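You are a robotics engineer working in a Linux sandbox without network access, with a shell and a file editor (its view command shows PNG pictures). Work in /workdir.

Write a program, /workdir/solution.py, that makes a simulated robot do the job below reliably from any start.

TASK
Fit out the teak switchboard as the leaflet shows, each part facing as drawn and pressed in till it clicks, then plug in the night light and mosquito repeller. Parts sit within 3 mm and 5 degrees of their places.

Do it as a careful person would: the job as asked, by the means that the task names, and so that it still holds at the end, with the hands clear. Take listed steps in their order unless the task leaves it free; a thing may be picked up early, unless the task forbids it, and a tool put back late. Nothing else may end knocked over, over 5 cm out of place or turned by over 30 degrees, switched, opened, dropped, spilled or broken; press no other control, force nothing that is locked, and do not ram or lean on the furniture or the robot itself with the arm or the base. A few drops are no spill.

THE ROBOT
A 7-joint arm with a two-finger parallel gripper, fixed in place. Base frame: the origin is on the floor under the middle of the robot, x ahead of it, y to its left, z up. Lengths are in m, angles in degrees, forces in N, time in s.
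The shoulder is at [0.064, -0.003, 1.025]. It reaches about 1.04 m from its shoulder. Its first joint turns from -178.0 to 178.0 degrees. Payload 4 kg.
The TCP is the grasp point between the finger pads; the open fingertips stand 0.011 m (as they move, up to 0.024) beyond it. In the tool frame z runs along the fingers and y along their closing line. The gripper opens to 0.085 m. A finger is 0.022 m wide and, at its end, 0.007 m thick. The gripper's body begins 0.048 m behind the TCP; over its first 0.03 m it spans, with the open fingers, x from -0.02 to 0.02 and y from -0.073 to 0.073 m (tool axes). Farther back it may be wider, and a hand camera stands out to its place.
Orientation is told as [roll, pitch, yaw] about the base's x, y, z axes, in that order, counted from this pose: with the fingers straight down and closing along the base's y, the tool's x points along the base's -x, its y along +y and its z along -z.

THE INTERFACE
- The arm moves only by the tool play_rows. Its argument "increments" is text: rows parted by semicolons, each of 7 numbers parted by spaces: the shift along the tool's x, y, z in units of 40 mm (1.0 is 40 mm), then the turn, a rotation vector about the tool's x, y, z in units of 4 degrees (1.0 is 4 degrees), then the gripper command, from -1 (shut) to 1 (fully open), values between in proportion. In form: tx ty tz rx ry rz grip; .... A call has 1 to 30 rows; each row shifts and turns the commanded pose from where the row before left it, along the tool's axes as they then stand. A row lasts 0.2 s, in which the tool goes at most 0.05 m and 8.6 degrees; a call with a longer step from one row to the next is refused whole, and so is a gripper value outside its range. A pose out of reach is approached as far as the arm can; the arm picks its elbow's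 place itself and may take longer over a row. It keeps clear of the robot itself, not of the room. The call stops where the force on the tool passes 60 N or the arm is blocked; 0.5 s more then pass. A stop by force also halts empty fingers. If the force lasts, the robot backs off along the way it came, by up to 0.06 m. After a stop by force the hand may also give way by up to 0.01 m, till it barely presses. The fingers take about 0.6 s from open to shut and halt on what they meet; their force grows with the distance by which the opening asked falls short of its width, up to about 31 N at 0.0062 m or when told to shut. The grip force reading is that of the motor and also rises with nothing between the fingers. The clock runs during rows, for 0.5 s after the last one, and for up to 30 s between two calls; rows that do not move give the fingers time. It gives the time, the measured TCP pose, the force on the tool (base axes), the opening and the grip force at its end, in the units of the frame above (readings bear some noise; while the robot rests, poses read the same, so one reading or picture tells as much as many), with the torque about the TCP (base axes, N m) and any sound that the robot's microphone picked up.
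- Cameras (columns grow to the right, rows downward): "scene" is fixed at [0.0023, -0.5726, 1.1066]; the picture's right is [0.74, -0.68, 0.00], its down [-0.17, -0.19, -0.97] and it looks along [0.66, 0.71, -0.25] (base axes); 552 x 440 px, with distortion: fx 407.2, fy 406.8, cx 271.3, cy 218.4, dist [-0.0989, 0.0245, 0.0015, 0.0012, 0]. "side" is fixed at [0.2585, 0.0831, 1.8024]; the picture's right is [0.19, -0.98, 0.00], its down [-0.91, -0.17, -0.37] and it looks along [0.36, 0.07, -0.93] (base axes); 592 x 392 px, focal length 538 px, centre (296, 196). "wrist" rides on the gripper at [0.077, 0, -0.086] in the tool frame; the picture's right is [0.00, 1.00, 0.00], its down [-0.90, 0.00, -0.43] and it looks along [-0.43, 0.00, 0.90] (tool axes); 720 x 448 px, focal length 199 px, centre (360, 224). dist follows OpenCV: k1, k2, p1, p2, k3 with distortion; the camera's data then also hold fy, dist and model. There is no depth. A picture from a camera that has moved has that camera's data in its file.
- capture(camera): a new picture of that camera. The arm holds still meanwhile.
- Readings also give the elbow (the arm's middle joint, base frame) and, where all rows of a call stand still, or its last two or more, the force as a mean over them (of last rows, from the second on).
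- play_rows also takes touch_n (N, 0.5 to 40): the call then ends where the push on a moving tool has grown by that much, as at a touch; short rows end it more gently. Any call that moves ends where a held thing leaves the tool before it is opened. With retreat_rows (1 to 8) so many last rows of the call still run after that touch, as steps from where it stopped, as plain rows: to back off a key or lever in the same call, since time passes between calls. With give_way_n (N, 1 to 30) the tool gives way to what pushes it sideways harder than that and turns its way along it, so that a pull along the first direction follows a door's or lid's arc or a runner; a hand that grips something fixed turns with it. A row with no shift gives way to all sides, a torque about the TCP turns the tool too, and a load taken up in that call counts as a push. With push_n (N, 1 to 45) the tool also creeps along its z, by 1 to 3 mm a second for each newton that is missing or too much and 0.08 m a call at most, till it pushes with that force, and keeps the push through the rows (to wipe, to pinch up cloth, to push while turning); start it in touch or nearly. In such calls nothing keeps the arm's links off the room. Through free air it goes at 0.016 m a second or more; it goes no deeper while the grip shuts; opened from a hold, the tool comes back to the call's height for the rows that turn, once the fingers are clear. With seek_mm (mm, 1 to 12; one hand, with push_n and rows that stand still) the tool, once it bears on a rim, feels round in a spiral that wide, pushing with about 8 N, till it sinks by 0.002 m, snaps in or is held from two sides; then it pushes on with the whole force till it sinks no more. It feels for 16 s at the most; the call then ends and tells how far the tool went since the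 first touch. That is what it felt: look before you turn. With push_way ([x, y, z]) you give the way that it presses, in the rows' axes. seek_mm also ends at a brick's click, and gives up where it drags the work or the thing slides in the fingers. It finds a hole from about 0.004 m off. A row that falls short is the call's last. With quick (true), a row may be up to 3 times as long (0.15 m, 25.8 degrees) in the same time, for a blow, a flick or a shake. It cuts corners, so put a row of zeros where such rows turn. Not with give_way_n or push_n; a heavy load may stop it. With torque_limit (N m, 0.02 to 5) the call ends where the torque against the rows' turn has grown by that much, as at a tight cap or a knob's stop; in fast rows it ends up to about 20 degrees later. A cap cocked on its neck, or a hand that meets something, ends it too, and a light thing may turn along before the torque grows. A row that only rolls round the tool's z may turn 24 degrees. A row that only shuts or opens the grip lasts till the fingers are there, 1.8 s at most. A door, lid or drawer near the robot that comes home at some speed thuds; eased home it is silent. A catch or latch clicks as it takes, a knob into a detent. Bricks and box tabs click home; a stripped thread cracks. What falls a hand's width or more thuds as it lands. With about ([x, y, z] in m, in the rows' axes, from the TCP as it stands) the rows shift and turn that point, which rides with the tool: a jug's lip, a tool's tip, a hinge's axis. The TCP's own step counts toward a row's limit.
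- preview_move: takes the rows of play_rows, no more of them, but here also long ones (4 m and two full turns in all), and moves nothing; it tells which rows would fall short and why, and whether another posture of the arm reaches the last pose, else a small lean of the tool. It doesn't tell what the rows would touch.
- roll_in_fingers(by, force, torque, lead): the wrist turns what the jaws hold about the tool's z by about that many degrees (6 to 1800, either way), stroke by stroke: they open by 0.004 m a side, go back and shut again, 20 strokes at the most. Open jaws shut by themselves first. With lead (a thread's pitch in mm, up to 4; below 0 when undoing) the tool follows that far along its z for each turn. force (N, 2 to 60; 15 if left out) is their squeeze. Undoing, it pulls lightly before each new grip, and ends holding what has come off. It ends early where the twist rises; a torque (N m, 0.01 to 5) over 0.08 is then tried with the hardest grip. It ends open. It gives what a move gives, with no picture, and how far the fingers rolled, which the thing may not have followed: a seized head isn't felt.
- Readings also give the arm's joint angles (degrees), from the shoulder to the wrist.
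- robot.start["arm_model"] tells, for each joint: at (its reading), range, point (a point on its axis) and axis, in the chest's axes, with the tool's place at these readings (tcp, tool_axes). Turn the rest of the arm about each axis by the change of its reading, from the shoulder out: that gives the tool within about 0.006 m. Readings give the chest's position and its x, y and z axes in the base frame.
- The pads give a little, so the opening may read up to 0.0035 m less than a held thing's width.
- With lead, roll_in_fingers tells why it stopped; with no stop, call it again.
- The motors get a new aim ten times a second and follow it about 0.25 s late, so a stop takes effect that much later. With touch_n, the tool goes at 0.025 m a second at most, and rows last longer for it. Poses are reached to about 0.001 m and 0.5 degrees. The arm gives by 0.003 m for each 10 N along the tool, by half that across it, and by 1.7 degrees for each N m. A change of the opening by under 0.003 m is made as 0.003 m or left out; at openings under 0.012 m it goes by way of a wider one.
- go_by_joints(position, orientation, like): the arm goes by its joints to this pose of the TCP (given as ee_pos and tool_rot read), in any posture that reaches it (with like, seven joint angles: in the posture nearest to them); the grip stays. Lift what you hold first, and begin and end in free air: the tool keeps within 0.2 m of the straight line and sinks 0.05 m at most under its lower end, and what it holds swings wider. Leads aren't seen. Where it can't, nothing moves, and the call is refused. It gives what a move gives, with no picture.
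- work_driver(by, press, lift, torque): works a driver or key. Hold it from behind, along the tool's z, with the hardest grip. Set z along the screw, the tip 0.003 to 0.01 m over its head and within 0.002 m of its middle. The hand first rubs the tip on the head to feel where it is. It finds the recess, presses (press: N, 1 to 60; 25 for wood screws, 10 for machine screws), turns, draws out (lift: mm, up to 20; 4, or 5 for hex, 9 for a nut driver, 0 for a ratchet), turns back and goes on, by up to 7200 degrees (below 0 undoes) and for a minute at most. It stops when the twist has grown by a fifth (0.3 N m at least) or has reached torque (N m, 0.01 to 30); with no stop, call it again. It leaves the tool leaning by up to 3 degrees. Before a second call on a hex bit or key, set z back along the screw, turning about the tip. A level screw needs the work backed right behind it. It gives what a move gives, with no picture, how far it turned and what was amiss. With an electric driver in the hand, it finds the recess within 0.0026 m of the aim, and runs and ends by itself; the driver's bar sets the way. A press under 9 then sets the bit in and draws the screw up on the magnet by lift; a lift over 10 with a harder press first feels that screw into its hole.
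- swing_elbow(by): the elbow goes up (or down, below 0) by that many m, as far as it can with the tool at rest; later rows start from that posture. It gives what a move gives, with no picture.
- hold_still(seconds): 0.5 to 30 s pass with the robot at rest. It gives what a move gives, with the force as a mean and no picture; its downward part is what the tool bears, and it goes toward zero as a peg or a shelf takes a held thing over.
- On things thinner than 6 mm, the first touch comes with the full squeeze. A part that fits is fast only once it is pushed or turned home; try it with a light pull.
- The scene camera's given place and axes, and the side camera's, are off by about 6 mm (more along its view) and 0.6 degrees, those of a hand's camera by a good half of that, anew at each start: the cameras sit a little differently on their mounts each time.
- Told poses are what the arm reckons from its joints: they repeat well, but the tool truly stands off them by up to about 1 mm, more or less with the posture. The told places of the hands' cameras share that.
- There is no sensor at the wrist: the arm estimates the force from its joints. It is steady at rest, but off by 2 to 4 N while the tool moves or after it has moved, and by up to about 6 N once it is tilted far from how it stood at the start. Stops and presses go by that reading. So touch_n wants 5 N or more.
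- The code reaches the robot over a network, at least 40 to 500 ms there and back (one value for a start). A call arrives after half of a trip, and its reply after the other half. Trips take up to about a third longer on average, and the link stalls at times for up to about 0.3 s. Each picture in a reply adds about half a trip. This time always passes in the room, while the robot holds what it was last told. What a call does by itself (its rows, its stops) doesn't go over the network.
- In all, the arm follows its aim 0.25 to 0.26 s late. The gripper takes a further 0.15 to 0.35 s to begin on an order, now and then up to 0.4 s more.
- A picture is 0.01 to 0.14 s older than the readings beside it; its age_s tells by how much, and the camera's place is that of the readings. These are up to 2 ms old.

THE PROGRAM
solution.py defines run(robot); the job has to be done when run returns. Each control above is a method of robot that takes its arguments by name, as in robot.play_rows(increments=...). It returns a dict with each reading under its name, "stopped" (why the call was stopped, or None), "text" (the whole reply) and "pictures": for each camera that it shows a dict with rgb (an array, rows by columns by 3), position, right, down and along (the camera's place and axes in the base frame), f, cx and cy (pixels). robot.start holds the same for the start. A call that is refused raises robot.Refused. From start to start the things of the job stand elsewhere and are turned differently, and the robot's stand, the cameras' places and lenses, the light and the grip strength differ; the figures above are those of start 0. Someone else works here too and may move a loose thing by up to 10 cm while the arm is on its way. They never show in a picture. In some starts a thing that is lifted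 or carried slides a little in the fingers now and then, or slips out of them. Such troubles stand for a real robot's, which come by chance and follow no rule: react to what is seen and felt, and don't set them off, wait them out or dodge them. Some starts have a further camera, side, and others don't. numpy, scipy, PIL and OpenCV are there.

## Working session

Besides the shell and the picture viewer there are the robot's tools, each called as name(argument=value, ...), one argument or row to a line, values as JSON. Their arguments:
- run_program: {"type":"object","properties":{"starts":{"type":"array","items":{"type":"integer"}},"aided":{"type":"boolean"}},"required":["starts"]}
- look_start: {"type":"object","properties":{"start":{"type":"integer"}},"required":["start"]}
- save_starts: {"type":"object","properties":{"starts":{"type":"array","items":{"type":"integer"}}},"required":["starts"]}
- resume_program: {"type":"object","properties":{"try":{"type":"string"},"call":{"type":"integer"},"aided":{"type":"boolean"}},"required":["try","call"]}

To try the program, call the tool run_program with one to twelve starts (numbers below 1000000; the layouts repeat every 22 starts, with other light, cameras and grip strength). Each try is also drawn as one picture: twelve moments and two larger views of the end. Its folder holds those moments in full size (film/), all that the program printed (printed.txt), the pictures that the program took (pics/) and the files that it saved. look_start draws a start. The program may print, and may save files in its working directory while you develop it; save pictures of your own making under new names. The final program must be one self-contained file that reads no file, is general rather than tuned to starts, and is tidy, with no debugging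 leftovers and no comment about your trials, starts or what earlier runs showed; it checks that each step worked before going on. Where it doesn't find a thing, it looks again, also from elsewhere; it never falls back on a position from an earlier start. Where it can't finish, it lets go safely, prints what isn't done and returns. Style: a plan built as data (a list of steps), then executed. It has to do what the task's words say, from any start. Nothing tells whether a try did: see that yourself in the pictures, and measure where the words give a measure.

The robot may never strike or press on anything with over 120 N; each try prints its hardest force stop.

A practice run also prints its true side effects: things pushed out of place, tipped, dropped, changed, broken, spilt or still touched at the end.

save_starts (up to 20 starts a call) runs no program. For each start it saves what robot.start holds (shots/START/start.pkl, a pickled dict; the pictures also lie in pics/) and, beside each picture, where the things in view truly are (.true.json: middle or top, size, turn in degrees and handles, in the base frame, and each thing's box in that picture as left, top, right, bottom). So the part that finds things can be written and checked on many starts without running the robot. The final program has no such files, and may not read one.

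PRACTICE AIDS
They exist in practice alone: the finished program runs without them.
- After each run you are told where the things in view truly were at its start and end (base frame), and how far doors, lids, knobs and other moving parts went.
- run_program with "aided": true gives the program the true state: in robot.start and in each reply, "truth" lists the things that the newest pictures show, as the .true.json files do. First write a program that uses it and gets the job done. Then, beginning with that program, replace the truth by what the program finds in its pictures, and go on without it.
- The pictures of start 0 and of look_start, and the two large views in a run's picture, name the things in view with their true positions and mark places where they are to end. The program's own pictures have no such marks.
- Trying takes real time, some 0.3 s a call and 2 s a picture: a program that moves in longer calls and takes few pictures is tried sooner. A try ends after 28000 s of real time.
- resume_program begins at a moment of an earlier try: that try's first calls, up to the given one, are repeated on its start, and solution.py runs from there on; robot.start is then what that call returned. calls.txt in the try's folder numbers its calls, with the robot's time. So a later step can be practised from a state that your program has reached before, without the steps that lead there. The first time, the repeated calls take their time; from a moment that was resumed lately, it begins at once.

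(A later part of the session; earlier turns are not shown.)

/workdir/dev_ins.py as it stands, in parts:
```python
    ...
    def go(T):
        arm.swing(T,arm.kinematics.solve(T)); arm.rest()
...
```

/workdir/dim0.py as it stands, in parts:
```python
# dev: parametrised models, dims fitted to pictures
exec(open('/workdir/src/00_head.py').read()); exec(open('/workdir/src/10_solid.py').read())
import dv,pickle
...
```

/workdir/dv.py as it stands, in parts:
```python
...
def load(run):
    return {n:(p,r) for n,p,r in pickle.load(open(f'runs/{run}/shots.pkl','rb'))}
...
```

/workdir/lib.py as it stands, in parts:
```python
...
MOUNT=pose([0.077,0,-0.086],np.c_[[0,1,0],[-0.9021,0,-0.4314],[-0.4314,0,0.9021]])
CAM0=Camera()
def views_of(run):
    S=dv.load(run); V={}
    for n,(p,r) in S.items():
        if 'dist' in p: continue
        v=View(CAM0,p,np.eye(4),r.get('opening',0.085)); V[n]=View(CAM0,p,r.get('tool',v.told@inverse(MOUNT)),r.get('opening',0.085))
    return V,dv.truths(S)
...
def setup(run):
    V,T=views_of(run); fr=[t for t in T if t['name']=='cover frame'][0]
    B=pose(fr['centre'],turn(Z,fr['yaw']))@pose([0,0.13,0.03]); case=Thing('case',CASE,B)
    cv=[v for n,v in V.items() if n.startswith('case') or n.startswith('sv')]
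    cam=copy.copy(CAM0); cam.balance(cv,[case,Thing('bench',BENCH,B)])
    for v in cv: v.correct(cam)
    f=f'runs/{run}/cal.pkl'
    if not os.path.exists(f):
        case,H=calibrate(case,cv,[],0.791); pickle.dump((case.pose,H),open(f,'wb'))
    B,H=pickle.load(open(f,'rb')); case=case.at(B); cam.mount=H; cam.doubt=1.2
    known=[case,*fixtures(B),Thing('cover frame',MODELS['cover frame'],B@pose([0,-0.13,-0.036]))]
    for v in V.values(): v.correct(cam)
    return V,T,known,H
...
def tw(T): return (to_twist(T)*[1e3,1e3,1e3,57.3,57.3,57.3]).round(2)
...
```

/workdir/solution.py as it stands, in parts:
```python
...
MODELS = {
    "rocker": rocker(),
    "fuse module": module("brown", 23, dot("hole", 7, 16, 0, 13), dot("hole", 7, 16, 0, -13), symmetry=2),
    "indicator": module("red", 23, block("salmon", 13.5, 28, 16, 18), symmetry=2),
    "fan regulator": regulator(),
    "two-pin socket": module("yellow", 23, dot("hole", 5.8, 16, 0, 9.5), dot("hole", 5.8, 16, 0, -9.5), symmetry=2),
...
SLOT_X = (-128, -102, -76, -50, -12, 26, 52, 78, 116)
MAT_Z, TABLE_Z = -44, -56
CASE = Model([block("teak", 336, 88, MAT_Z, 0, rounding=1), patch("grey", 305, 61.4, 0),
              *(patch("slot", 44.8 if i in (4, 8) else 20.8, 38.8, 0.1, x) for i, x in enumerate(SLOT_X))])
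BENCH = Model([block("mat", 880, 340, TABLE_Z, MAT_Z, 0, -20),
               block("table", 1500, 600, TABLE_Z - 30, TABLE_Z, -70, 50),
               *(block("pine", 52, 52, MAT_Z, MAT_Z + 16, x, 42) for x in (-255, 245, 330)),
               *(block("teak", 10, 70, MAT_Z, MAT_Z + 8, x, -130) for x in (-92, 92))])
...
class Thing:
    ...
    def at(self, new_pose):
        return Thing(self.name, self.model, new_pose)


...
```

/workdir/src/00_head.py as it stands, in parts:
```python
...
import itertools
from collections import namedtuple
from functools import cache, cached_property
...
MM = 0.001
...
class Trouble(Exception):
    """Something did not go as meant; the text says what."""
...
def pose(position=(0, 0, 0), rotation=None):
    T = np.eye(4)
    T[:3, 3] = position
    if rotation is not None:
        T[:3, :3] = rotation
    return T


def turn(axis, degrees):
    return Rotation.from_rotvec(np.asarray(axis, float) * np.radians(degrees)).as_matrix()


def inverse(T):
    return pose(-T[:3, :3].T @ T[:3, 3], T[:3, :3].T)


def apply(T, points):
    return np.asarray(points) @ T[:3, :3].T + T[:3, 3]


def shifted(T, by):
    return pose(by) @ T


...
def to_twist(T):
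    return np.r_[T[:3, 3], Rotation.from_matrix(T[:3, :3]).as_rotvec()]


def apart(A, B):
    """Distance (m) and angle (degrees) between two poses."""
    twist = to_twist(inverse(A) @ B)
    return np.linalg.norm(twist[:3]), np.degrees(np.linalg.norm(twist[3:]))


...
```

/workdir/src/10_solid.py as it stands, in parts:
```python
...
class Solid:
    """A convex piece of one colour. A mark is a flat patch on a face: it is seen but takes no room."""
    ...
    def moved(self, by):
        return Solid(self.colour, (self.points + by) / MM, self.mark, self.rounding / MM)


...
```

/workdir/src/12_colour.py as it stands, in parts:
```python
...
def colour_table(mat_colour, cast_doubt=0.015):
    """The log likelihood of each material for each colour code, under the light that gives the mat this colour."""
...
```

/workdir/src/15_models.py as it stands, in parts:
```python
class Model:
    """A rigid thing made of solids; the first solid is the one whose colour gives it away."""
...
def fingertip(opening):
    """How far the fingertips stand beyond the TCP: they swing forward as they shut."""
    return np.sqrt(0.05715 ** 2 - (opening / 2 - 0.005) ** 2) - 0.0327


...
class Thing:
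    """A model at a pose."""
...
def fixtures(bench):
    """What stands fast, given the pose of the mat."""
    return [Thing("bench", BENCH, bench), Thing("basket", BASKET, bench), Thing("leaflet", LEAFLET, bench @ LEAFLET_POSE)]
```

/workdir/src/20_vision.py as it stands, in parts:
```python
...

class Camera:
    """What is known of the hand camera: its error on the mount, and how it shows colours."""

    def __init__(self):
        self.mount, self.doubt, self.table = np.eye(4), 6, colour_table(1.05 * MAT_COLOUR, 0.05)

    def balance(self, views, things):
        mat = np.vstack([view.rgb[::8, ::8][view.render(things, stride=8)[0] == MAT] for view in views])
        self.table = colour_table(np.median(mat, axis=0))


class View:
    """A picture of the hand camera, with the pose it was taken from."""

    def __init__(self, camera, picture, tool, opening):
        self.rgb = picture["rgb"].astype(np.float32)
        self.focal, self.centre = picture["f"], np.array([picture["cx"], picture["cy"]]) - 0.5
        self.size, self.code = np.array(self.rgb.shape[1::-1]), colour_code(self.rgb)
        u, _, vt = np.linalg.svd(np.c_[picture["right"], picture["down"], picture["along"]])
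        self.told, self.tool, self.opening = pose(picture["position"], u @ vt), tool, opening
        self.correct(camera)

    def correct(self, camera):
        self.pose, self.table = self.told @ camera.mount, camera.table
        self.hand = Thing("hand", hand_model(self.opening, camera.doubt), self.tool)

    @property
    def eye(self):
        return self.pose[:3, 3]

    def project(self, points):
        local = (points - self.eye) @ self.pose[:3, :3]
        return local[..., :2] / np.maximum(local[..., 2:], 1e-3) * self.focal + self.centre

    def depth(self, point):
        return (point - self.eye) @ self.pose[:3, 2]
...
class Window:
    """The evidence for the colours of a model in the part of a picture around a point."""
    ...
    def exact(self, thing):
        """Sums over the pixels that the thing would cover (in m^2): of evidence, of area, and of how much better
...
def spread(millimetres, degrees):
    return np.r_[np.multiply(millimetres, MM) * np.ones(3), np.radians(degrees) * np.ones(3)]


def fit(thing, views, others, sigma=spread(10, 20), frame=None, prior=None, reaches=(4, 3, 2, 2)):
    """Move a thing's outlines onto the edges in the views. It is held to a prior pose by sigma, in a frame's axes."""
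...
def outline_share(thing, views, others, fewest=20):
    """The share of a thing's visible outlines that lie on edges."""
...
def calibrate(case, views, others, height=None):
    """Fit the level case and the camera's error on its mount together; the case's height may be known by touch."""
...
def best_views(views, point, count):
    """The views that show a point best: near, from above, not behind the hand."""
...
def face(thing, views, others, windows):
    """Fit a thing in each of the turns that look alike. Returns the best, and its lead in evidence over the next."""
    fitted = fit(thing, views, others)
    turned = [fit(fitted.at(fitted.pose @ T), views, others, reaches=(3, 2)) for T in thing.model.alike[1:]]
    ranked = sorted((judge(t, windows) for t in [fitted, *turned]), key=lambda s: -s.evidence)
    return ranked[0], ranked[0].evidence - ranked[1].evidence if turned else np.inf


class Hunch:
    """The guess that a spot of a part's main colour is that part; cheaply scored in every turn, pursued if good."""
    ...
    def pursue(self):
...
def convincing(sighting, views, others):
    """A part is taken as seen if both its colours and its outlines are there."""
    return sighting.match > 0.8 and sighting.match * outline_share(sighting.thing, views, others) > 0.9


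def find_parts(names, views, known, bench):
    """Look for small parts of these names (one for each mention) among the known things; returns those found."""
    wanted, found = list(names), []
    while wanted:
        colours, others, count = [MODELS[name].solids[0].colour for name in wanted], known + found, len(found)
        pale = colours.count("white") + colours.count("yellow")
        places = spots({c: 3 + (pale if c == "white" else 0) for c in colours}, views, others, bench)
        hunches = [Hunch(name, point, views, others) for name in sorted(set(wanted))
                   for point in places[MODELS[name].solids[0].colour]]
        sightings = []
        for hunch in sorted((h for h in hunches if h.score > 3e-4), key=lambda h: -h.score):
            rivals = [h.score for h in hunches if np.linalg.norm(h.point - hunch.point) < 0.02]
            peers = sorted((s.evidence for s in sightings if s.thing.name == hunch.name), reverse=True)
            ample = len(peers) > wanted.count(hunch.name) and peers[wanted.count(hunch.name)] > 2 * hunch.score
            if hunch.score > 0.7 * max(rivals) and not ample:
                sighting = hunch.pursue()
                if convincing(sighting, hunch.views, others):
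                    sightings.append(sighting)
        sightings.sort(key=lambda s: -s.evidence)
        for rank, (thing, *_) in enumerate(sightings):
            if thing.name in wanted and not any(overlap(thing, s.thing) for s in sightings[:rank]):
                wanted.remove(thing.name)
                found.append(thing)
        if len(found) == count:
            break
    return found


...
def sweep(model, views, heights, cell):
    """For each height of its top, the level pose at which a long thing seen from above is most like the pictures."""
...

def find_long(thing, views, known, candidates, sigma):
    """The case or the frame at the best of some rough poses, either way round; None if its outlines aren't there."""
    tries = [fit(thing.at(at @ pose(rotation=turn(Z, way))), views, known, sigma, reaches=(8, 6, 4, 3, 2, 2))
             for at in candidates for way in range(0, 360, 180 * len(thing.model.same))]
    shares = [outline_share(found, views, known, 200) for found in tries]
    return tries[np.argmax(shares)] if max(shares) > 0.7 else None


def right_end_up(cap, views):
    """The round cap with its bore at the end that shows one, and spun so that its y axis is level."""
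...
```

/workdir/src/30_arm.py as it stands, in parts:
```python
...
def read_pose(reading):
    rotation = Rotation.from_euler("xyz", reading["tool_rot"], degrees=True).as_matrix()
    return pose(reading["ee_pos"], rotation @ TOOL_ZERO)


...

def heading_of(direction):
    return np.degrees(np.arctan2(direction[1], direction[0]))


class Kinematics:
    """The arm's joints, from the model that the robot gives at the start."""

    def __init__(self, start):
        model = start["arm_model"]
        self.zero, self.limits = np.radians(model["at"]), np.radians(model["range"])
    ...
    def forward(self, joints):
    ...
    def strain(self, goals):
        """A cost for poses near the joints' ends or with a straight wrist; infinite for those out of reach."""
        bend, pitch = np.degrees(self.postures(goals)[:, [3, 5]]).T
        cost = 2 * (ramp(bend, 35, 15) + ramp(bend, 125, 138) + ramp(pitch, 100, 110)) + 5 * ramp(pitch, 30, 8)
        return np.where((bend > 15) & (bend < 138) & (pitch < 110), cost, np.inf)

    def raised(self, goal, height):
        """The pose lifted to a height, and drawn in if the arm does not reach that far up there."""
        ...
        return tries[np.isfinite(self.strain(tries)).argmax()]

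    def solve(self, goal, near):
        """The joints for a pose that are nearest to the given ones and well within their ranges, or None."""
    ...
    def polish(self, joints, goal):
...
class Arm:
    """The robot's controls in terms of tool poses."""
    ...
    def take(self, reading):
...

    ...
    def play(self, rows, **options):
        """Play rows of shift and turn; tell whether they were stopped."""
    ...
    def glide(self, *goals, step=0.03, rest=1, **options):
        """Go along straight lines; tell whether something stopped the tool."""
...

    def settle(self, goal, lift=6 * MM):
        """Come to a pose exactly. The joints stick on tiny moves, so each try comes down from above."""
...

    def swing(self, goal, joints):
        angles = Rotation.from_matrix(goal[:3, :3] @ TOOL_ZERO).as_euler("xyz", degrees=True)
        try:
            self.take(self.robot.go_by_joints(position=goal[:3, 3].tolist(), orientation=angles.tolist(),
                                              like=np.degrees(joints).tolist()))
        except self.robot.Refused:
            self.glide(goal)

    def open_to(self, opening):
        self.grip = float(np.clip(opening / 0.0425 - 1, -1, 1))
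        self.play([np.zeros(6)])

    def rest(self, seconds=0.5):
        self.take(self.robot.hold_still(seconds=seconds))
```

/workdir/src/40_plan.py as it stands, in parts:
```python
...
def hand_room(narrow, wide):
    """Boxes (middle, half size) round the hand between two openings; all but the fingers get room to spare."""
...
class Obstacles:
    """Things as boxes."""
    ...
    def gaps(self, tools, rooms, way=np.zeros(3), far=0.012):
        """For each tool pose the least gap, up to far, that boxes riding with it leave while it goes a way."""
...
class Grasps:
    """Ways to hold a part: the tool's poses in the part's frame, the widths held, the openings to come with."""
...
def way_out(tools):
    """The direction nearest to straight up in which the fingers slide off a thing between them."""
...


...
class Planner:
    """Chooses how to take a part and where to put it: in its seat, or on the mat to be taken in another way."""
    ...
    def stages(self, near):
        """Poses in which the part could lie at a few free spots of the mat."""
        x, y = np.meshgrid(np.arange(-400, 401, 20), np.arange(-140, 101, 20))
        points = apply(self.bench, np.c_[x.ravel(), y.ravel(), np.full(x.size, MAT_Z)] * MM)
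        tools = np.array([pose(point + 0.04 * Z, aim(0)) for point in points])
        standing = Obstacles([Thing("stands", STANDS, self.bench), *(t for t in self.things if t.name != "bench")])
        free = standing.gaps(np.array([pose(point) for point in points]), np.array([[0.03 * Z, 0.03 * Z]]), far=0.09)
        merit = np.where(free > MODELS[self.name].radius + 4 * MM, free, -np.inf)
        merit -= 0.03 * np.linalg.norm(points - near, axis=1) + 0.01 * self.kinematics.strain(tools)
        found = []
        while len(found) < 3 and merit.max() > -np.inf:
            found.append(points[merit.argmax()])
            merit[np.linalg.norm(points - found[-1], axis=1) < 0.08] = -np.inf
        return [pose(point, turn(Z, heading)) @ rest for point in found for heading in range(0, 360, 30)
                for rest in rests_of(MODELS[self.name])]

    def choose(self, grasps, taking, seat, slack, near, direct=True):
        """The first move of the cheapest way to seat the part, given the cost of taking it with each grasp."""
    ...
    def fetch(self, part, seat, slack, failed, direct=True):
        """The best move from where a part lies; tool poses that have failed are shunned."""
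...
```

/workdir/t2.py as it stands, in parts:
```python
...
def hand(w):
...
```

```bash
cd /workdir; python3 - <<'E'
s=open('src/40_plan.py').read()
s=s.replace('''        tools = np.array([pose(point + 0.04 * Z, aim(0)) for point in points])
''','')
s=s.replace('far=0.09)','far=0.07)')
s=s.replace('''        merit -= 0.03 * np.linalg.norm(points - near, axis=1) + 0.01 * self.kinematics.strain(tools)
''','''        reach = np.linalg.norm((points - self.kinematics.shoulder)[:, :2], axis=1)
        merit -= 0.02 * np.linalg.norm(points - near, axis=1) + 0.15 * abs(reach - 0.55)
''')
open('src/40_plan.py','w').write(s)
s=open('src/20_vision.py').read()
s=s.replace('''    """What is known of the hand camera: its error on the mount, and how it shows colours."""

    def __init__(self):
        self.mount, self.doubt, self.table = np.eye(4), 6, colour_table(1.05 * MAT_COLOUR, 0.05)
''','''    """What is known of the hand camera: its place on the tool, the error of that, and how it shows colours."""

    def __init__(self, picture, tool):
        self.place = inverse(tool) @ told_pose(picture)
        self.error, self.doubt, self.table = np.eye(4), 6, colour_table(1.05 * MAT_COLOUR, 0.05)
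''').replace('''class Camera:''','''def told_pose(picture):
    u, _, vt = np.linalg.svd(np.c_[picture["right"], picture["down"], picture["along"]])
    return pose(picture["position"], u @ vt)


class Camera:''').replace('def __init__(self, camera, picture, tool, opening):','def __init__(self, camera, picture, opening):').replace('''        u, _, vt = np.linalg.svd(np.c_[picture["right"], picture["down"], picture["along"]])
        self.told, self.tool, self.opening = pose(picture["position"], u @ vt), tool, opening
''','''        self.told, self.opening = told_pose(picture), opening
        self.tool = self.told @ inverse(camera.place)
''').replace('self.told @ camera.mount','self.told @ camera.error').replace('''    @property
    def eye(self):''','''    def cover(self, held):
        """From now on count a held thing as part of the hand."""
        points = [apply(inverse(self.tool) @ held.pose, s.middle + 1.15 * (s.points - s.middle)) for s in held.model.solids]
        self.hand.model = Model(self.hand.model.solids + [Solid("hand", p / MM) for p in points])

    @property
    def eye(self):''')
s=s.replace('''def find_parts(names''','''def still_there(thing, views, others):
    """Whether the views leave room for the belief that a thing is where it was."""
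    windows = [Window(view, thing.model, thing.middle, others, 0) for view in best_views(views, thing.middle, 2)]
    evidence, area, _ = sum((window.exact(thing) for window in windows), np.zeros(3))
    return area < 2.5e-4 or evidence > 0.25 * area


def find_parts(names''')
open('src/20_vision.py','w').write(s)
s=open('lib.py').read()
s=s.replace("CAM0=Camera()\n","_s=pickle.load(open('/workdir/shots/0/start.pkl','rb')); CAM0=Camera(_s['pictures']['wrist'],read_pose(_s))\n").replace("v=View(CAM0,p,np.eye(4),r.get('opening',0.085)); V[n]=View(CAM0,p,r.get('tool',v.told@inverse(MOUNT)),r.get('opening',0.085))","V[n]=View(CAM0,p,r.get('opening',0.085))").replace('cam.mount=H','cam.error=H')
open('lib.py','w').write(s)
E
cat > src/50_look.py <<'E'


# ---------------------------------------------------------------- going about and looking

FRAME = "cover frame"
CALIBRATION = ((0, 150, 90, 22), (20, 150, 0, 0), (60, 100, 0, -25), (-20, 150, 180, 0), (-60, 100, 180, -25))
SURVEY = ((-360, 0), (-180, 0), (180, 0), (360, 0), (520, -100), (360, -160), (180, -160), (0, -160), (-180, -160),
          (-360, -160))
ON_THE_MAT = spread((4, 4, 0.15), (0.05, 0.05, 2))


class Lookout:
    """What is known of the table, and the ways to go about over it and to learn more."""

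    def __init__(self, robot, wanted):
        self.arm, self.wanted = Arm(robot), list(wanted)
        self.camera = Camera(robot.start["pictures"]["wrist"], self.arm.tool)
        self.board, self.bench, self.loose, self.held = None, None, [], None

    def firm(self):
        return [self.board, *fixtures(self.bench)] if self.board else []

    def things(self, but=None):
        return [thing for thing in self.firm() + self.loose if thing is not but]

    def room(self):
        """Boxes round the hand and what it holds; the pose of a held thing is kept in the tool's axes."""
        room = hand_room(self.arm.opening, self.arm.opening)
        if self.held:
            points = apply(self.held.pose, self.held.model.points)
            room = np.vstack([room, [[(points.min(0) + points.max(0)) / 2, np.ptp(points, axis=0) / 2]]])
        return room

    def travel(self, goal):
        """Go up no more than needed, across as the joints like it, and down to the goal."""
        arm, kinematics, obstacles, room = self.arm, self.arm.kinematics, Obstacles(self.things()), self.room()
        for height in min(arm.tool[2, 3], goal[2, 3]) + np.arange(0, 0.35, 0.015):
            start, end = kinematics.raised(arm.tool, height), kinematics.raised(goal, height)
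            first, last = kinematics.polish(arm.joints, start), kinematics.solve(end, arm.joints)
            if first is not None and last is not None:
                count = 2 + int(max(abs(last - first) * [22, 20, 12, 14, 10, 12, 7.5]))
                path = np.array([kinematics.forward(joints)[0] for joints in np.linspace(first, last, count)])
                flips = first[5] * last[5] < 0
                if obstacles.gaps(path, room, far=0.06).min() > (0.05 if flips else 0.012):
                    break
        else:
            raise Trouble("there is no free way for the hand")
        if apart(arm.tool, start)[0] > 2 * MM:
            arm.must(arm.glide(start, rest=0))
        arm.must(arm.swing(end, last) if flips else arm.glide(*path[1:-1], end, step=0.04))
        if apart(arm.tool, end)[1] > 3:
            arm.must(arm.glide(kinematics.raised(arm.tool, height + 0.05)))
            arm.must(arm.swing(kinematics.raised(goal, height + 0.05), last))
        if flips or apart(arm.tool, goal)[0] > 2 * MM:
            arm.must(arm.glide(goal, step=0.02))

    def snap(self):
        return View(self.camera, self.arm.robot.capture(camera="wrist")["pictures"]["wrist"], self.arm.opening)

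    def snap_from(self, x, y, z, heading, lean):
        """A picture from a place over the mat (mm), in a list; the list is empty if the arm does not get there."""
        for more in (0, 10, 20):
            tool = pose(rotation=aim(heading, lean + more))
            tool = self.bench @ shifted(tool, np.array([x, y, z]) * MM - apply(tool, self.camera.place[:3, 3]))
            if np.isfinite(self.arm.kinematics.strain(tool[None])[0]):
                self.travel(tool)
                return [self.snap()]
        return []

    def snap_of(self, point, heading, rise):
        """A close picture of a point from about this heading and rise (degrees), with little turning of the wrist."""
        tools, costs = [], []
        for R in (aim(h, lean) for h in range(0, 360, 30) for lean in (-30, -15, 0, 15, 30)):
            turning = apart(pose(rotation=R), pose(rotation=self.arm.tool[:3, :3]))[1]
            for aside, higher in itertools.product((0, -30, 30), (0, 12, 24, 36)):
                way = turn(Z, heading + aside) @ turn(Y, -rise - higher) @ X
                x, y, z = -way @ R
                if -0.18 * z < -x < 0.42 * z and abs(y) < 0.8 * z:
                    for distance in (0.1, 0.12, 0.14, 0.17, 0.21):
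                        tools.append(pose(point + distance * way - R @ self.camera.place[:3, 3], R))
                        costs.append(distance / 0.025 + turning / 70 + abs(aside) / 30 + higher / 10)
        tools = np.array(tools)
        clear = Obstacles(self.things()).gaps(tools, self.room(), far=0.025) > 0.02
        costs = np.where(clear, costs + self.arm.kinematics.strain(tools), np.inf)
        if costs.min() == np.inf:
            raise Trouble("there is no room to take a close look")
        self.travel(tools[costs.argmin()])
        return self.snap()

    def find_case(self):
        """Look down on the room from several places until the case shows."""
        self.board = None
        for heading, reach in itertools.product((10, 45, -25, 80, -60), (0.56, 0.46)):
            self.travel(pose(turn(Z, heading) @ [reach, 0, 1.06], aim(heading, 25)))
            views = [self.snap()]
            case = find_long(Thing("board", CASE, np.eye(4)), views, [],
                             sweep(CASE, views, np.arange(0.66, 0.92, 0.02), 6 * MM), spread(30, (0.3, 0.3, 10)))
            if case:
                upright = pose(case.pose[:3, 3], turn(Z, heading_of(case.pose[:3, 0])))
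                self.bench = upright @ pose(rotation=turn(Z, 180 * (upright[:3, 1] @ upright[:3, 3] < 0)))
                self.board = case.at(self.bench)
                return
        raise Trouble("the switchboard is nowhere to be seen")

    def get_bearings(self):
        """Find the case, learn the camera's error from it and from a touch on its rim, and find all the parts."""
        self.find_case()
        views = sum((self.snap_from(x, 0, z, heading, lean) for x, z, heading, lean in CALIBRATION), [])
        self.camera.balance(views, self.firm())
        for view in views:
            view.correct(self.camera)
        case = find_long(self.board, views, [], [self.bench], spread(20, (0.1, 0.1, 5)), least=0)
        self.board, self.camera.error = calibrate(case.at(level(case.pose)), views, [])
        self.bench = self.board.pose @ pose(rotation=turn(Z, 180 * (self.board.pose[:3, 1] @ self.bench[:3, 1] < 0)))
        height = self.touch(self.bench @ pose([0, -32 * MM, 0]), 0, 0.03, 6)
        if abs(height) > 0.012:
            raise Trouble("the case is not where it was seen")
        height += self.bench[2, 3]
        views += self.tour()
        self.board, self.camera.error = calibrate(self.board, views, [], height)
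        self.camera.doubt = 1.2
        for view in views:
            view.correct(self.camera)
        if min(outline_share(self.board, [view], []) for view in views[:len(CALIBRATION)]) < 0.6:
            raise Trouble("the pictures of the case disagree")
        self.bench[2, 3] = height
        self.bench = level(fit(Thing("bench", BENCH, self.bench), views, [self.board], ON_THE_MAT).pose)
        self.take_stock(views)

    def touch(self, spot, opening, above, force):
        """Bring the fingertips down on a level spot until they push with a force; returns their height over it."""
        tools = np.array([spot @ pose(Z * fingertip(opening), aim(heading)) for heading in (0, 180)])
        tool = min(tools, key=lambda T: apart(T, self.arm.tool)[1])
        self.travel(shifted(tool, Z * (above + fingertip(self.arm.opening) * 0 + 4 * MM)))
        self.arm.open_to(opening)
        self.arm.settle(shifted(tool, Z * (above - 4 * MM)))
        self.arm.glide(shifted(tool, -Z * (0.012 + force / 1200)), step=3 * MM, rest=0, touch_n=force)
        height = self.arm.tool[2, 3] - tool[2, 3]
        self.arm.glide(shifted(self.arm.tool, Z * 0.025), rest=0)
        return height

    def tour(self, shift=0):
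        self.arm.open_to(0.085)
        return sum((self.snap_from(x + shift, y + shift / 2, 180, 90, 12) for x, y in SURVEY), [])

    def take_stock(self, views):
        """Strike out the loose parts that are gone from their places, and search the views for those missing."""
        for thing in list(self.loose):
            if thing.name == FRAME or not still_there(thing, views, self.things(thing)):
                self.loose.remove(thing)
        if FRAME in self.wanted:
            self.loose += self.find_frame(views)
        missing = Counter(name for name in self.wanted if name != FRAME) - Counter(t.name for t in self.loose)
        self.loose += find_parts(missing.elements(), views, self.things(), self.bench)

    def find_frame(self, views):
        frame, tops = Thing(FRAME, MODELS[FRAME], np.eye(4)), self.bench[2, 3] + np.array([MAT_Z + 20, MAT_Z + 12, 20]) * MM
        found = find_long(frame, views, self.things(), sweep(frame.model, views, tops, 3 * MM), spread((10, 10, 4), 4))
        return [found] if found else []

    def follow_board(self, views):
        """Keep up with the board, which is loose on the mat; tell whether it shows about where it was."""
        others = self.things(self.board)
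        board = fit(self.board, views, others, ON_THE_MAT, reaches=(5, 3, 2, 2))
        found = outline_share(board, views, others, 100) > 0.6
        if found:
            self.board = board.at(level(board.pose))
        return found

    def survey(self, shift):
        """Look over the whole table again."""
        views = self.tour(shift)
        if not self.follow_board(views):
            top = [self.board.pose[2, 3]]
            board = find_long(self.board, views, fixtures(self.bench), sweep(self.board.model, views, top, 4 * MM),
                              spread((15, 15, 0.15), (0.05, 0.05, 6)))
            if not board:
                raise Trouble("the switchboard is out of sight")
            self.board = board.at(level(board.pose))
        self.take_stock(views)

    def inspect(self, part):
        """Look at a loose part from three sides. Returns it as it lies, the views, and whether its facing is sure."""
        self.arm.open_to(0.085)
        others = self.things(part)
        if part.name == FRAME:
            views = [self.snap_of(apply(part.pose, [x, 0, 0]), heading_of(part.middle) + 180, 65) for x in (-0.08, 0.08)]
            found, lead = find_long(part, views, others, [part.pose], spread(6, 4)), np.inf
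        else:
            heading = heading_of(part.pose[:3, 2 if abs(part.pose[2, 2]) < 0.8 else 1])
            views = [self.snap_of(part.middle, heading + by, rise) for by, rise in ((0, 42), (90, 60), (180, 42))]
            found, lead = identify(part, views, others)
        self.loose.remove(part)
        if not found:
            raise Trouble(f"the {part.name} is not where it was")
        self.loose.insert(0, found)
        self.check_neighbours(found.middle, views)
        return found, views, lead > 1e-5

    def check_neighbours(self, point, views):
        """Make sure of the things near a point: one that has gone may be in the way."""
        for thing in self.loose:
            near = thing.name != FRAME and np.linalg.norm(thing.middle - point) < 0.15
            if near and not still_there(thing, views, self.things(thing)):
                self.loose.remove(thing)
                raise Trouble(f"the {thing.name} is not where it was")
E
cat > src/60_job.py <<'E'


# ---------------------------------------------------------------- the work

Fitting = namedtuple("Fitting", "level entry slack")
Press = namedtuple("Press", "x opening top")
Step = namedtuple("Step", "part slot fitting presses")

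IN_THE_FINGERS = spread((2, 0.3, 2), (0.8, 4, 0.8))
FEELING_ABOUT = ((0, 0), (0, 0), (1.5, 0), (-1.5, 0), (0, 1.5), (0, -1.5), (3, 0), (-3, 0))


class Fitter(Lookout):
    """Fetches the parts and fits them."""

    def __init__(self, robot, plan):
        super().__init__(robot, [step.part for step in plan])
        self.failed, self.grasp = [], None

    def seat(self, step):
        return self.board.pose @ pose(np.array([SLOT_X[step.slot - 1] if step.slot else 0, 0, step.fitting.level]) * MM)

    def offset(self, step, at):
        """How a part's pose differs from its seat: the shift (mm) along the board's axes and the angle."""
        seat = self.seat(step)
        return apply(inverse(seat), at[:3, 3]) / MM, min(apart(seat @ same, at)[1] for same in MODELS[step.part].same)

    def planner(self, name, but=None):
        return Planner(self.arm.kinematics, name, self.bench, self.firm(), [t for t in self.loose if t is not but])

    def pick(self, part, views, grasp):
        """Look once more from just over the part, take it and lift it."""
        arm, (hold, width, opening, _) = self.arm, grasp
        tool = part.pose @ hold
        self.failed.append(tool)
        up = way_out(tool)
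        self.travel(shifted(tool, 0.045 * up))
        view, others = self.snap(), self.things(part)
        self.loose.remove(part)
        if not still_there(part, [view], others):
            raise Trouble(f"the {part.name} is not where it was")
        part = fit(part, [*views, view], others, spread(2, 3), reaches=(3, 2))
        self.loose.insert(0, part)
        tool, obstacles = part.pose @ hold, Obstacles(others)
        roomy = [more for more in (0.008, 0.004) if opening + more < 0.085
                 and obstacles.gaps(tool[None], hand_room(width, opening + more), 0.05 * up)[0] > 1.5 * MM]
        arm.open_to(opening + max(roomy, default=0))
        arm.glide(shifted(tool, 0.03 * up), tool, step=4 * MM, touch_n=9)
        if apart(arm.tool, tool)[0] > 3 * MM:
            arm.glide(shifted(tool, 0.05 * up))
            raise Trouble(f"the fingers met something on their way to the {part.name}")
        arm.open_to(0)
        if not width - 7 * MM < arm.opening < width + 3 * MM:
            arm.open_to(opening)
            arm.glide(shifted(tool, 0.05 * up))
            raise Trouble(f"the fingers missed the {part.name}")
        self.loose.remove(part)
        short = (apply(inverse(arm.tool), tool[:3, 3])) * [1, 0, 1]
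        self.held, self.grasp, self.taken_at = part.at(shifted(inverse(hold), short)), grasp, part.pose
        arm.glide(shifted(arm.tool, 0.02 * up), shifted(arm.tool, 0.05 * up), step=0.01)

    def look_at_held(self):
        """See how the held part sits in the fingers. Returns it as it is in the room, and the view."""
        name, view, others = self.held.name, self.snap(), self.things()
        if self.arm.opening < self.grasp[1] - 9 * MM:
            self.held = None
            raise Trouble(f"the {name} slipped out of the fingers")
        part = fit_held(self.held.at(view.tool @ self.held.pose), view, others)
        self.held = part.at(inverse(view.tool) @ part.pose)
        view.cover(part)
        return part, view

    def replan(self, step, direct):
        """The best thing to do with the part as it is now held."""
        grasp = Grasps([(inverse(self.held.pose), *self.grasp[1:])])
        return self.planner(step.part).choose(grasp, np.zeros(1), self.seat(step), step.fitting.slack,
                                              self.arm.tool[:3, 3], direct)

    def let_go(self):
        arm, part = self.arm, self.held.at(self.arm.tool @ self.held.pose)
        arm.open_to(self.grasp[2] - MM)
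        self.held = None
        self.loose.insert(0, part)
        arm.glide(shifted(arm.tool, 0.05 * way_out(arm.tool)), step=0.012)
        return part

    def lay_down(self, place):
        """Set the held part on the mat until it touches, and let go."""
        self.travel(shifted(place, 0.04 * Z) @ inverse(self.held.pose))
        part, view = self.look_at_held()
        self.check_neighbours(part.middle, [view])
        tool = shifted(self.arm.tool, Z * (place[2, 3] + (part.model.points @ place[2, :3]).min()
                                           - apply(part.pose, part.model.points)[:, 2].min()))
        self.arm.glide(shifted(tool, 0.015 * Z), shifted(tool, -6 * MM * Z), step=4 * MM, rest=0, touch_n=6)
        return self.let_go()

    def line_up(self, step, place, height, aside=(0, 0)):
        """Hold the part at a height (mm) over its seat, lined up by sight; place tells which way round."""
        same = min(MODELS[step.part].same, key=lambda T: apart(self.seat(step) @ T, place)[1])
        views = []
        for attempt in range(4):
            part, view = self.look_at_held()
            views.append(view)
            if not self.follow_board(views):
                raise Trouble("the switchboard is not where it was")
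            goal = self.seat(step) @ pose(np.array([*aside, height]) * MM) @ same
            off = apply(goal, part.model.points) - apply(part.pose, part.model.points)
            if attempt and abs(off[:, :2]).max() < 0.6 * MM:
                break
            self.arm.settle(goal @ inverse(self.held.pose))
        return goal

    def insert(self, step, place):
        """Let the held part into its seat as far as the fingers can go with it, and let go."""
        arm, entry = self.arm, step.fitting.entry
        self.travel(shifted(place, Z * (entry + 18) * MM) @ inverse(self.held.pose))
        for aside in FEELING_ABOUT:
            over = self.line_up(step, place, entry + 5, aside)
            move = self.replan(step, True)
            if not move.final or apart(move.place, place)[1] > 45:
                raise Trouble(f"the {step.part} has shifted too far in the fingers")
            release = self.offset(step, move.place)[0][2]
            lowest = shifted(over, Z * (release - entry - 5) * MM) @ inverse(self.held.pose)
            arm.clicked = False
            arm.glide(shifted(lowest, -3 * MM * Z), step=2 * MM, rest=0, touch_n=11)
            height = self.offset(step, arm.tool @ self.held.pose)[0][2]
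            if height < entry - 4.5:
                if release < 0.5:
                    arm.glide(shifted(arm.tool, -0.035 * Z), step=3 * MM, rest=0, touch_n=30)
                return self.let_go()
            arm.glide(over @ inverse(self.held.pose), step=5 * MM)
        raise Trouble(f"the {step.part} does not go in")

    def press_home(self, step):
        """Press on the part with the fingertips, and feel that it is all the way in."""
        for press in step.presses:
            spot = self.seat(step) @ pose(np.array([press.x, 0, press.top]) * MM)
            height = self.touch(spot, press.opening * MM, (step.fitting.entry + 4) * MM, 35)
            if abs(height) > 2 * MM:
                raise Trouble(f"the {step.part} is not home")

    def confirm(self, step, part):
        """See that the part is in its seat, and from now on count it as part of the board."""
        view = self.snap()
        self.follow_board([view])
        seated, others = part.at(self.seat(step)), self.things(part)
        shift, angle = self.offset(step, fit(seated, [view], others, spread(2, 3)).pose)
        if not still_there(seated, [view], others) or np.linalg.norm(shift) > 3 or angle > 5:
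            raise Trouble(f"the {step.part} does not sit right")
        by = apply(inverse(self.board.pose), seated.pose[:3, 3])
        self.board.model = Model(self.board.model.solids + [solid.moved(by) for solid in part.model.solids])
        self.loose.remove(part)
        self.wanted.remove(step.part)

    def advance(self, step):
        """Bring a part one move nearer to its seat; tell whether it is fitted."""
        part, views, sure = self.inspect(next(thing for thing in self.loose if thing.name == step.part))
        shift, angle = self.offset(step, part.pose)
        if np.hypot(*shift[:2]) > 3 or shift[2] > step.fitting.entry - 2 or angle > 8:
            move = self.planner(step.part, part).fetch(part, self.seat(step), step.fitting.slack, self.failed, sure)
            if not move.grasp:
                raise Trouble(f"there is no room to take the {step.part}")
            self.pick(part, views, move.grasp)
            self.failed.pop()
            if not move.final:
                self.lay_down(move.place)
                return False
            part = self.insert(step, move.place)
            if self.arm.clicked and self.offset(step, part.pose)[0][2] < 2 and step.part != FRAME:
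                self.confirm(step, part)
                return True
        self.press_home(step)
        self.confirm(step, part)
        return True

    def free_hand(self, step):
        """Put down whatever the hand still holds."""
        if self.held:
            self.lay_down(self.taken_at if step.part == FRAME else self.replan(step, False).place)

    def carry_out(self, step):
        troubles = 0
        for _ in range(14):
            try:
                self.free_hand(step)
                if troubles % 3 == 2 or Counter(self.wanted) - Counter(thing.name for thing in self.loose):
                    self.survey(-30 * (troubles % 3))
                if not any(thing.name == step.part for thing in self.loose):
                    raise Trouble(f"the {step.part} is nowhere to be seen")
                if self.advance(step):
                    return
            except Trouble as trouble:
                print(f"{step.part}: {trouble}")
                troubles += 1
        raise Trouble(f"the {step.part} could not be fitted")

    def stand_clear(self):
        self.arm.open_to(0.085)
        self.arm.glide(self.arm.kinematics.raised(self.arm.tool, max(self.arm.tool[2, 3] + 0.03, 1.0)))


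# ---------------------------------------------------------------- the plan

MODULE, RIM, CAP, PLUG = Fitting(0, 20, 10), Fitting(0, 18, 0), Fitting(16, 11, 4), Fitting(16, 14, 6)
PLAN = [
    *(Step("rocker", slot, MODULE, [Press(0, 0, 19)]) for slot in (3, 4, 6, 8)),
    Step("fuse module", 1, MODULE, [Press(0, 0, 16)]),
    Step("indicator", 2, MODULE, [Press(0, 0, 18)]),
    Step("fan regulator", 5, MODULE, [Press(0, 18, 16)]),
    Step("two-pin socket", 7, MODULE, [Press(0, 0, 16)]),
    Step("three-pin socket", 9, MODULE, [Press(0, 0, 16)]),
    Step(FRAME, None, RIM, [Press(x, 49, 12) for x in (0, -110, 110)]),
    Step("regulator cap", 5, CAP, [Press(0, 0, 18)]),
    Step("fuse carrier", 1, PLUG, [Press(0, 0, 24)]),
    Step("night light", 7, PLUG, [Press(0, 0, 52)]),
    Step("mosquito repeller", 9, PLUG, [Press(0, 0, 36)]),
]


def run(robot):
    fitter, to_do = Fitter(robot, PLAN), list(PLAN)
    try:
        fitter.get_bearings()
        while to_do:
            fitter.carry_out(to_do[0])
            to_do.pop(0)
    except Trouble as trouble:
        print(f"Stopped: {trouble}. Not done: {', '.join(step.part for step in to_do)}.")
    fitter.stand_clear()
E
python3 - <<'E'
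s=open('/workdir/src/00_head.py').read()
s=s.replace('from collections import namedtuple','from collections import Counter, namedtuple')
s=s.replace('''def apart(A, B):''','''def heading_of(direction):
    return np.degrees(np.arctan2(direction[1], direction[0]))


def level(T):
    return pose(T[:3, 3], turn(Z, heading_of(T[:3, 0])))


def apart(A, B):''')
open('/workdir/src/00_head.py','w').write(s)
s=open('/workdir/src/30_arm.py').read()
s=s.replace('''def heading_of(direction):
    return np.degrees(np.arctan2(direction[1], direction[0]))


''','')
s=s.replace('''            self.take(self.robot.go_by_joints(position=goal[:3, 3].tolist(), orientation=angles.tolist(),
                                              like=np.degrees(joints).tolist()))
        except self.robot.Refused:
            self.glide(goal)
''','''            return self.take(self.robot.go_by_joints(position=goal[:3, 3].tolist(), orientation=angles.tolist(),
                                                     like=np.degrees(joints).tolist()))["stopped"]
        except self.robot.Refused:
            return self.glide(goal)

    def must(self, stopped):
        if stopped:
            raise Trouble(f"the arm was stopped: {self.reading['stopped']}")
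''')
s=s.replace('''        self.grip = float(np.clip(opening / 0.0425 - 1, -1, 1))
        self.play([np.zeros(6)])
''','''        grip = float(np.clip(opening / 0.0425 - 1, -1, 1))
        if grip != self.grip:
            self.grip = grip
            self.play([np.zeros(6)])
''')
a=s.index('\n    def rest(self'); s=s[:a]
open('/workdir/src/30_arm.py','w').write(s)
s=open('/workdir/src/20_vision.py').read()
s=s.replace('def find_long(thing, views, known, candidates, sigma):','def find_long(thing, views, known, candidates, sigma, least=0.7):').replace('if max(shares) > 0.7 else None','if max(shares) >= least else None')
s+='''

def identify(part, views, others):
    """A part as it lies near where it was seen before (or None), and its lead in evidence over other facings."""
    hunch = Hunch(part.name, apply(part.pose, part.model.solids[0].middle), views, others)
    if not hunch.views:
        return None, 0
    sightings = [face(thing, hunch.views, others, hunch.windows) for thing in (part, hunch.pursue().thing)]
    best, lead = max(sightings, key=lambda pair: pair[0].evidence)
    if not convincing(best, hunch.views, others):
        return None, 0
    return right_end_up(best.thing, views) if part.name == "regulator cap" else best.thing, lead


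def fit_held(part, view, others):
    """A part between the fingers, where it can have slid along the pads and turned about their closing line."""
    sigma, tip = spread((2, 0.3, 2), (0.8, 4, 0.8)), view.tool @ pose(Z * 0.012)
    best = fit(part, [view], others, sigma, view.tool)
    share = outline_share(best, [view], others)
    if share < 0.7:
        for x, z, angle in itertools.product((0, -6, 6), (0, 6, -6), (0, -14, 14)):
            slid = tip @ pose(np.array([x, 0, z]) * MM, turn(Y, angle)) @ inverse(tip) @ part.pose
            other = fit(part.at(slid), [view], others, 2 * sigma, view.tool, reaches=(6, 4, 3, 2, 2))
            if outline_share(other, [view], others) > share + 0.08:
                best, share = other, outline_share(other, [view], others)
    return best
'''
open('/workdir/src/20_vision.py','w').write(s)
E
sed -i '/^IN_THE_FINGERS/d' src/60_job.py; sed -i 's/above + fingertip(self.arm.opening) \* 0 + 4 \* MM/above + 4 * MM/' src/50_look.py
cat > t22.py <<'E'
from lib import *
for run in sys.argv[1:]:
    V,T,known,H=setup(run); views=[v for n,v in V.items() if n!='top']; t=time.time()
    L=Lookout.__new__(Lookout); L.board=known[0]; L.bench=known[0].pose; L.loose=[]
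    f=L.find_frame(views)
    b=fit(Thing("bench", BENCH, L.bench), views, [L.board], ON_THE_MAT)
    print(run,f and (tw(inverse(known[-1].pose)@f[0].pose),round(outline_share(f[0],views,known[:-1]),2)),round(time.time()-t,1),tw(inverse(L.bench)@b.pose),[round(outline_share(L.board,[v],[]),2) for v in views[:5]])
E
export OMP_NUM_THREADS=1 OPENBLAS_NUM_THREADS=1; python3 t22.py 009_start22 009_start23 009_start24 009_start25 > v/o2.txt & python3 t22.py 009_start27 009_start28 009_start29 009_start30 > v/o.txt; wait; cat v/o2.txt v/o.txt
```

```text
009_start22 (array([  -0.29,   -0.37,    0.52,   -0.01,   -0.08, -179.94]), np.float64(0.85)) 11.9 [ 0.72  0.02 -0.23 -0.36  0.08  0.03] [np.float64(0.99), np.float64(0.96), np.float64(0.99), np.float64(0.96), np.float64(0.97)]
009_start23 (array([ -0.19,  -0.41,   0.3 ,   0.05,   0.24, 180.01]), np.float64(0.86)) 10.8 [ 0.13  0.13 -0.29 -0.33  0.04  0.02] [np.float64(0.96), np.float64(0.98), np.float64(0.96), np.float64(0.84), np.float64(0.99)]
009_start24 (array([ -0.31,  -0.35,   1.07,   0.08,   0.96, 179.94]), np.float64(0.86)) 9.1 [ 0.39  0.07 -0.76 -0.26 -0.06 -0.03] [np.float64(0.95), np.float64(0.98), np.float64(0.97), np.float64(0.94), np.float64(0.99)]
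009_start25 (array([ -0.13,  -0.59,   1.18,  -0.03,   2.39, 179.98]), np.float64(0.84)) 12.8 [-0.87  0.05 -0.94 -0.43 -0.03 -0.02] [np.float64(0.89), np.float64(0.97), np.float64(0.91), np.float64(0.9), np.float64(0.9)]
009_start27 (array([  0.09,  -0.3 ,   0.52,  -0.01,   0.26, 179.99]), np.float64(0.94)) 10.2 [ 0.05 -0.21 -0.18  0.09  0.01 -0.  ] [np.float64(0.97), np.float64(0.95), np.float64(0.99), np.float64(0.96), np.float64(0.98)]
009_start28 (array([ -0.13,  -0.41,   0.33,  -0.04,   0.15, 179.96]), np.float64(0.9)) 12.7 [ 0.28 -0.03 -0.68 -0.29  0.03 -0.01] [np.float64(0.99), np.float64(0.98), np.float64(0.98), np.float64(0.97), np.float64(1.0)]
009_start29 (array([ -0.24,  -0.49,   0.63,  -0.02,   0.45, 180.01]), np.float64(0.84)) 10.6 [ 0.12  0.15 -0.3  -0.5   0.05  0.02] [np.float64(0.98), np.float64(0.94), np.float64(0.97), np.float64(0.97), np.float64(1.0)]
009_start30 (array([  0.06,  -0.08,   0.53,  -0.08,   0.1 , 180.  ]), np.float64(0.91)) 9.4 [-0.17  0.28 -0.25 -0.12 -0.   -0.02] [np.float64(0.97), np.float64(0.96), np.float64(0.87), np.float64(0.96), np.float64(0.99)]
```

```bash
cd /workdir; python3 - <<'E'
s=open('src/50_look.py').read()
s=s.replace('''        self.bench[2, 3] = height
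        self.bench = level(fit(Thing("bench", BENCH, self.bench), views, [self.board], ON_THE_MAT).pose)
''','''        self.bench[2, 3] = height
        self.bench = level(fit(Thing("bench", BENCH, self.bench), views, [self.board], ON_THE_MAT).pose, height)
''').replace('board.at(level(board.pose))','board.at(level(board.pose, self.bench[2, 3]))').replace('case.at(level(case.pose))','case.at(level(case.pose, case.pose[2, 3]))')
s=s.replace('''                upright = pose(case.pose[:3, 3], turn(Z, heading_of(case.pose[:3, 0])))
''','''                upright = level(case.pose, case.pose[2, 3])
''').replace('spread((10, 10, 4), 4))','spread((10, 10, 4), (0.5, 3, 4)))').replace('[part.pose], spread(6, 4))','[part.pose], spread(6, (0.5, 3, 4)))')
open('src/50_look.py','w').write(s)
s=open('src/00_head.py').read()
s=s.replace('''def level(T):
    return pose(T[:3, 3], ''','''def level(T, height):
    return pose([*T[:2, 3], height], ''')
open('src/00_head.py','w').write(s)
E
cat > dev_log.py <<'E'

# ---- DEV ONLY
import pickle,time,os,traceback,functools
np.set_printoptions(suppress=True,linewidth=200,precision=1)
LOG=open('log.txt','w'); ST=dict(n=0,t=0,truth=[],t0=time.time(),views=[],pics=0)
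def log(*a): print(f"{ST['n']:4d} {ST['t']:5.0f}",*a,file=LOG,flush=True)
def tw(T): return (to_twist(T)*[1e3,1e3,1e3,57.3,57.3,57.3]).round(1)
KEY={'rocker':'rocker','fuse module':'fuse module','indicator':'indicator','fan regulator':'fan','two-pin socket':'two-pin','three-pin socket':'three-pin','cover frame':'cover','regulator cap':'regulator cap','fuse carrier':'porcelain','night light':'night','mosquito repeller':'mosq','board':'teak'}
def err(th):
    c=[t for t in ST['truth'] if t['name'].startswith(KEY[th.name])]
    if not c: return ''
    m=th.middle if th.name!='board' else apply(th.pose,CASE.middle)
    t=min(c,key=lambda t:np.linalg.norm(t['centre']-m))
    return f"ERR {((m-t['centre'])*1e3).round(1)} tilt {np.degrees(np.arccos(min(1,th.pose[2,2]))):.1f}/{t['tilt']} yaw {heading_of(th.pose[:3,0]):.1f}/{t['yaw']}"
class Spy:
    def __init__(s,r): s.r,s.start,s.Refused=r,r.start,r.Refused
    def __getattr__(s,name):
        f=getattr(s.r,name)
        def g(**k):
            ST['n']+=1
            try: r=f(**k)
            except s.Refused as e: log('REFUSED',name,e); raise
            ST['t']=r.get('time_s',ST['t'])
            if name=='capture': ST['truth']=r.get('truth',[]); ST['pics']+=1
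            if r.get('heard'): log('  heard',r['heard'])
            if r.get('stopped') and 'as much as was asked' not in r['stopped']: log('  STOP',name,r['stopped'][:150],r.get('contact_force'))
            if name=='go_by_joints': log('  swing',np.round(k['like']),np.round(r['joint angles']))
            return r
        return g
def hook(cls,name,after):
    f=getattr(cls,name)
    def g(self,*a,**k):
        r=f(self,*a,**k); after(self,r,*a,**k); return r
    setattr(cls,name,g)
def tilt(T): return round(np.degrees(np.arccos(min(1,-T[2,2]))))
hook(Lookout,'get_bearings',lambda s,r:log('bearings',tw(s.camera.error),s.board.pose[:3,3]*1e3,err(s.board),'bench',tw(inverse(s.board.pose)@s.bench),len(s.loose)))
hook(Lookout,'survey',lambda s,r,*a:log('survey',len(s.loose),len(s.wanted)))
hook(Lookout,'inspect',lambda s,r,p:log('inspect',p.name,(apply(inverse(s.bench),r[0].middle)*1e3).round(),'moved',np.round(np.multiply(apart(p.pose,r[0].pose),[1e3,1]),1),err(r[0]),r[2]))
hook(Lookout,'touch',lambda s,r,*a:log('touch',round(r*1e3,1)))
hook(Lookout,'follow_board',lambda s,r,v:log('    board',r,tw(inverse(s.bench)@s.board.pose)[[0,1,5]]))
hook(Planner,'fetch',lambda s,m,p,seat,*a:m.grasp and log('plan',round(m.cost,1),'w',round(m.grasp[1]*1e3),'c',round(m.grasp[3],1),'y',m.grasp[0][:3,1],tilt(p.pose@m.grasp[0]),'>',tilt(m.place@m.grasp[0]),'final' if m.final else 'stage',(apply(inverse(seat if m.final else s.bench),m.place[:3,3])*1e3).round(),'ptilt',180-tilt(m.place)))
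hook(Fitter,'pick',lambda s,r,p,v,g:log('picked',round(s.arm.opening*1e3,1),'refit',tw(inverse(p.pose)@s.taken_at),'short',(s.held.pose-inverse(g[0]))[:3,3]*1e3))
hook(Fitter,'let_go',lambda s,r:log('let go',tw(inverse(s.board.pose)@r.pose),s.arm.clicked))
hook(Fitter,'confirm',lambda s,r,st,p:log('FITTED',st.part,err(p.at(s.seat(st))),'real',round(time.time()-ST['t0']),'cpu',round(time.process_time()),'pics',ST['pics']))
_fh=fit_held
def fit_held(part,view,others):
    r=_fh(part,view,others); c=inverse(view.tool)
    log('    held d',(apply(c,r.middle)-apply(c,part.middle))*1e3,tw(c@r.pose@inverse(part.pose)@view.tool)[3:],'share',round(outline_share(r,[view],others),2),err(r),'open',round(view.opening*1e3,1)); return r
_id=identify
def identify(part,views,others):
    r=_id(part,views,others); log('    lead',round(r[1]*1e5,1),'share',r[0] and round(outline_share(r[0],views,others),2)); return r
_off=Fitter.offset
def offset(s,st,at):
    r=_off(s,st,at)
    if np.linalg.norm(r[0])<35: log('      off',r[0],round(r[1],1))
    return r
Fitter.offset=offset
_init=Trouble.__init__
def tinit(s,*a): log('TROUBLE',*a); _init(s,*a)
Trouble.__init__=tinit
def dump(s,name):
    d={k:v for k,v in s.__dict__.items() if k not in('arm','camera')}
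    def plain(t): return t and (t.name,t.pose)
    d.update(board=plain(s.board),loose=[plain(t) for t in s.loose],held=plain(s.held))
    pickle.dump((d,s.camera.error,ST.get('mat'),s.camera.place,s.arm.kinematics.__dict__,s.arm.grip,s.arm.opening),open(name,'wb'))
_ct=colour_table
def colour_table(m,*a): ST['mat']=m; return _ct(m,*a)
_snap=Lookout.snap
def snap(s):
    os.makedirs('st',exist_ok=True); v=_snap(s); dump(s,f"st/{ST['n']:04d}.pkl"); return v
Lookout.snap=snap
_run=run
def run(robot):
    try: _run(Spy(robot))
    except Exception: log(traceback.format_exc()); raise
    finally: log('END real',round(time.time()-ST['t0']),'cpu',round(time.process_time()),'pics',ST['pics'])
E
cat > b.sh <<'E'
#!/bin/bash
cd /workdir; cat src/[0-9]*.py > solution.py; for f in "$@"; do cat $f >> solution.py; done; python3 -c "import solution" && rm -f log.txt
E
chmod +x b.sh; ./b.sh dev_log.py
```

```text
(no output)
```

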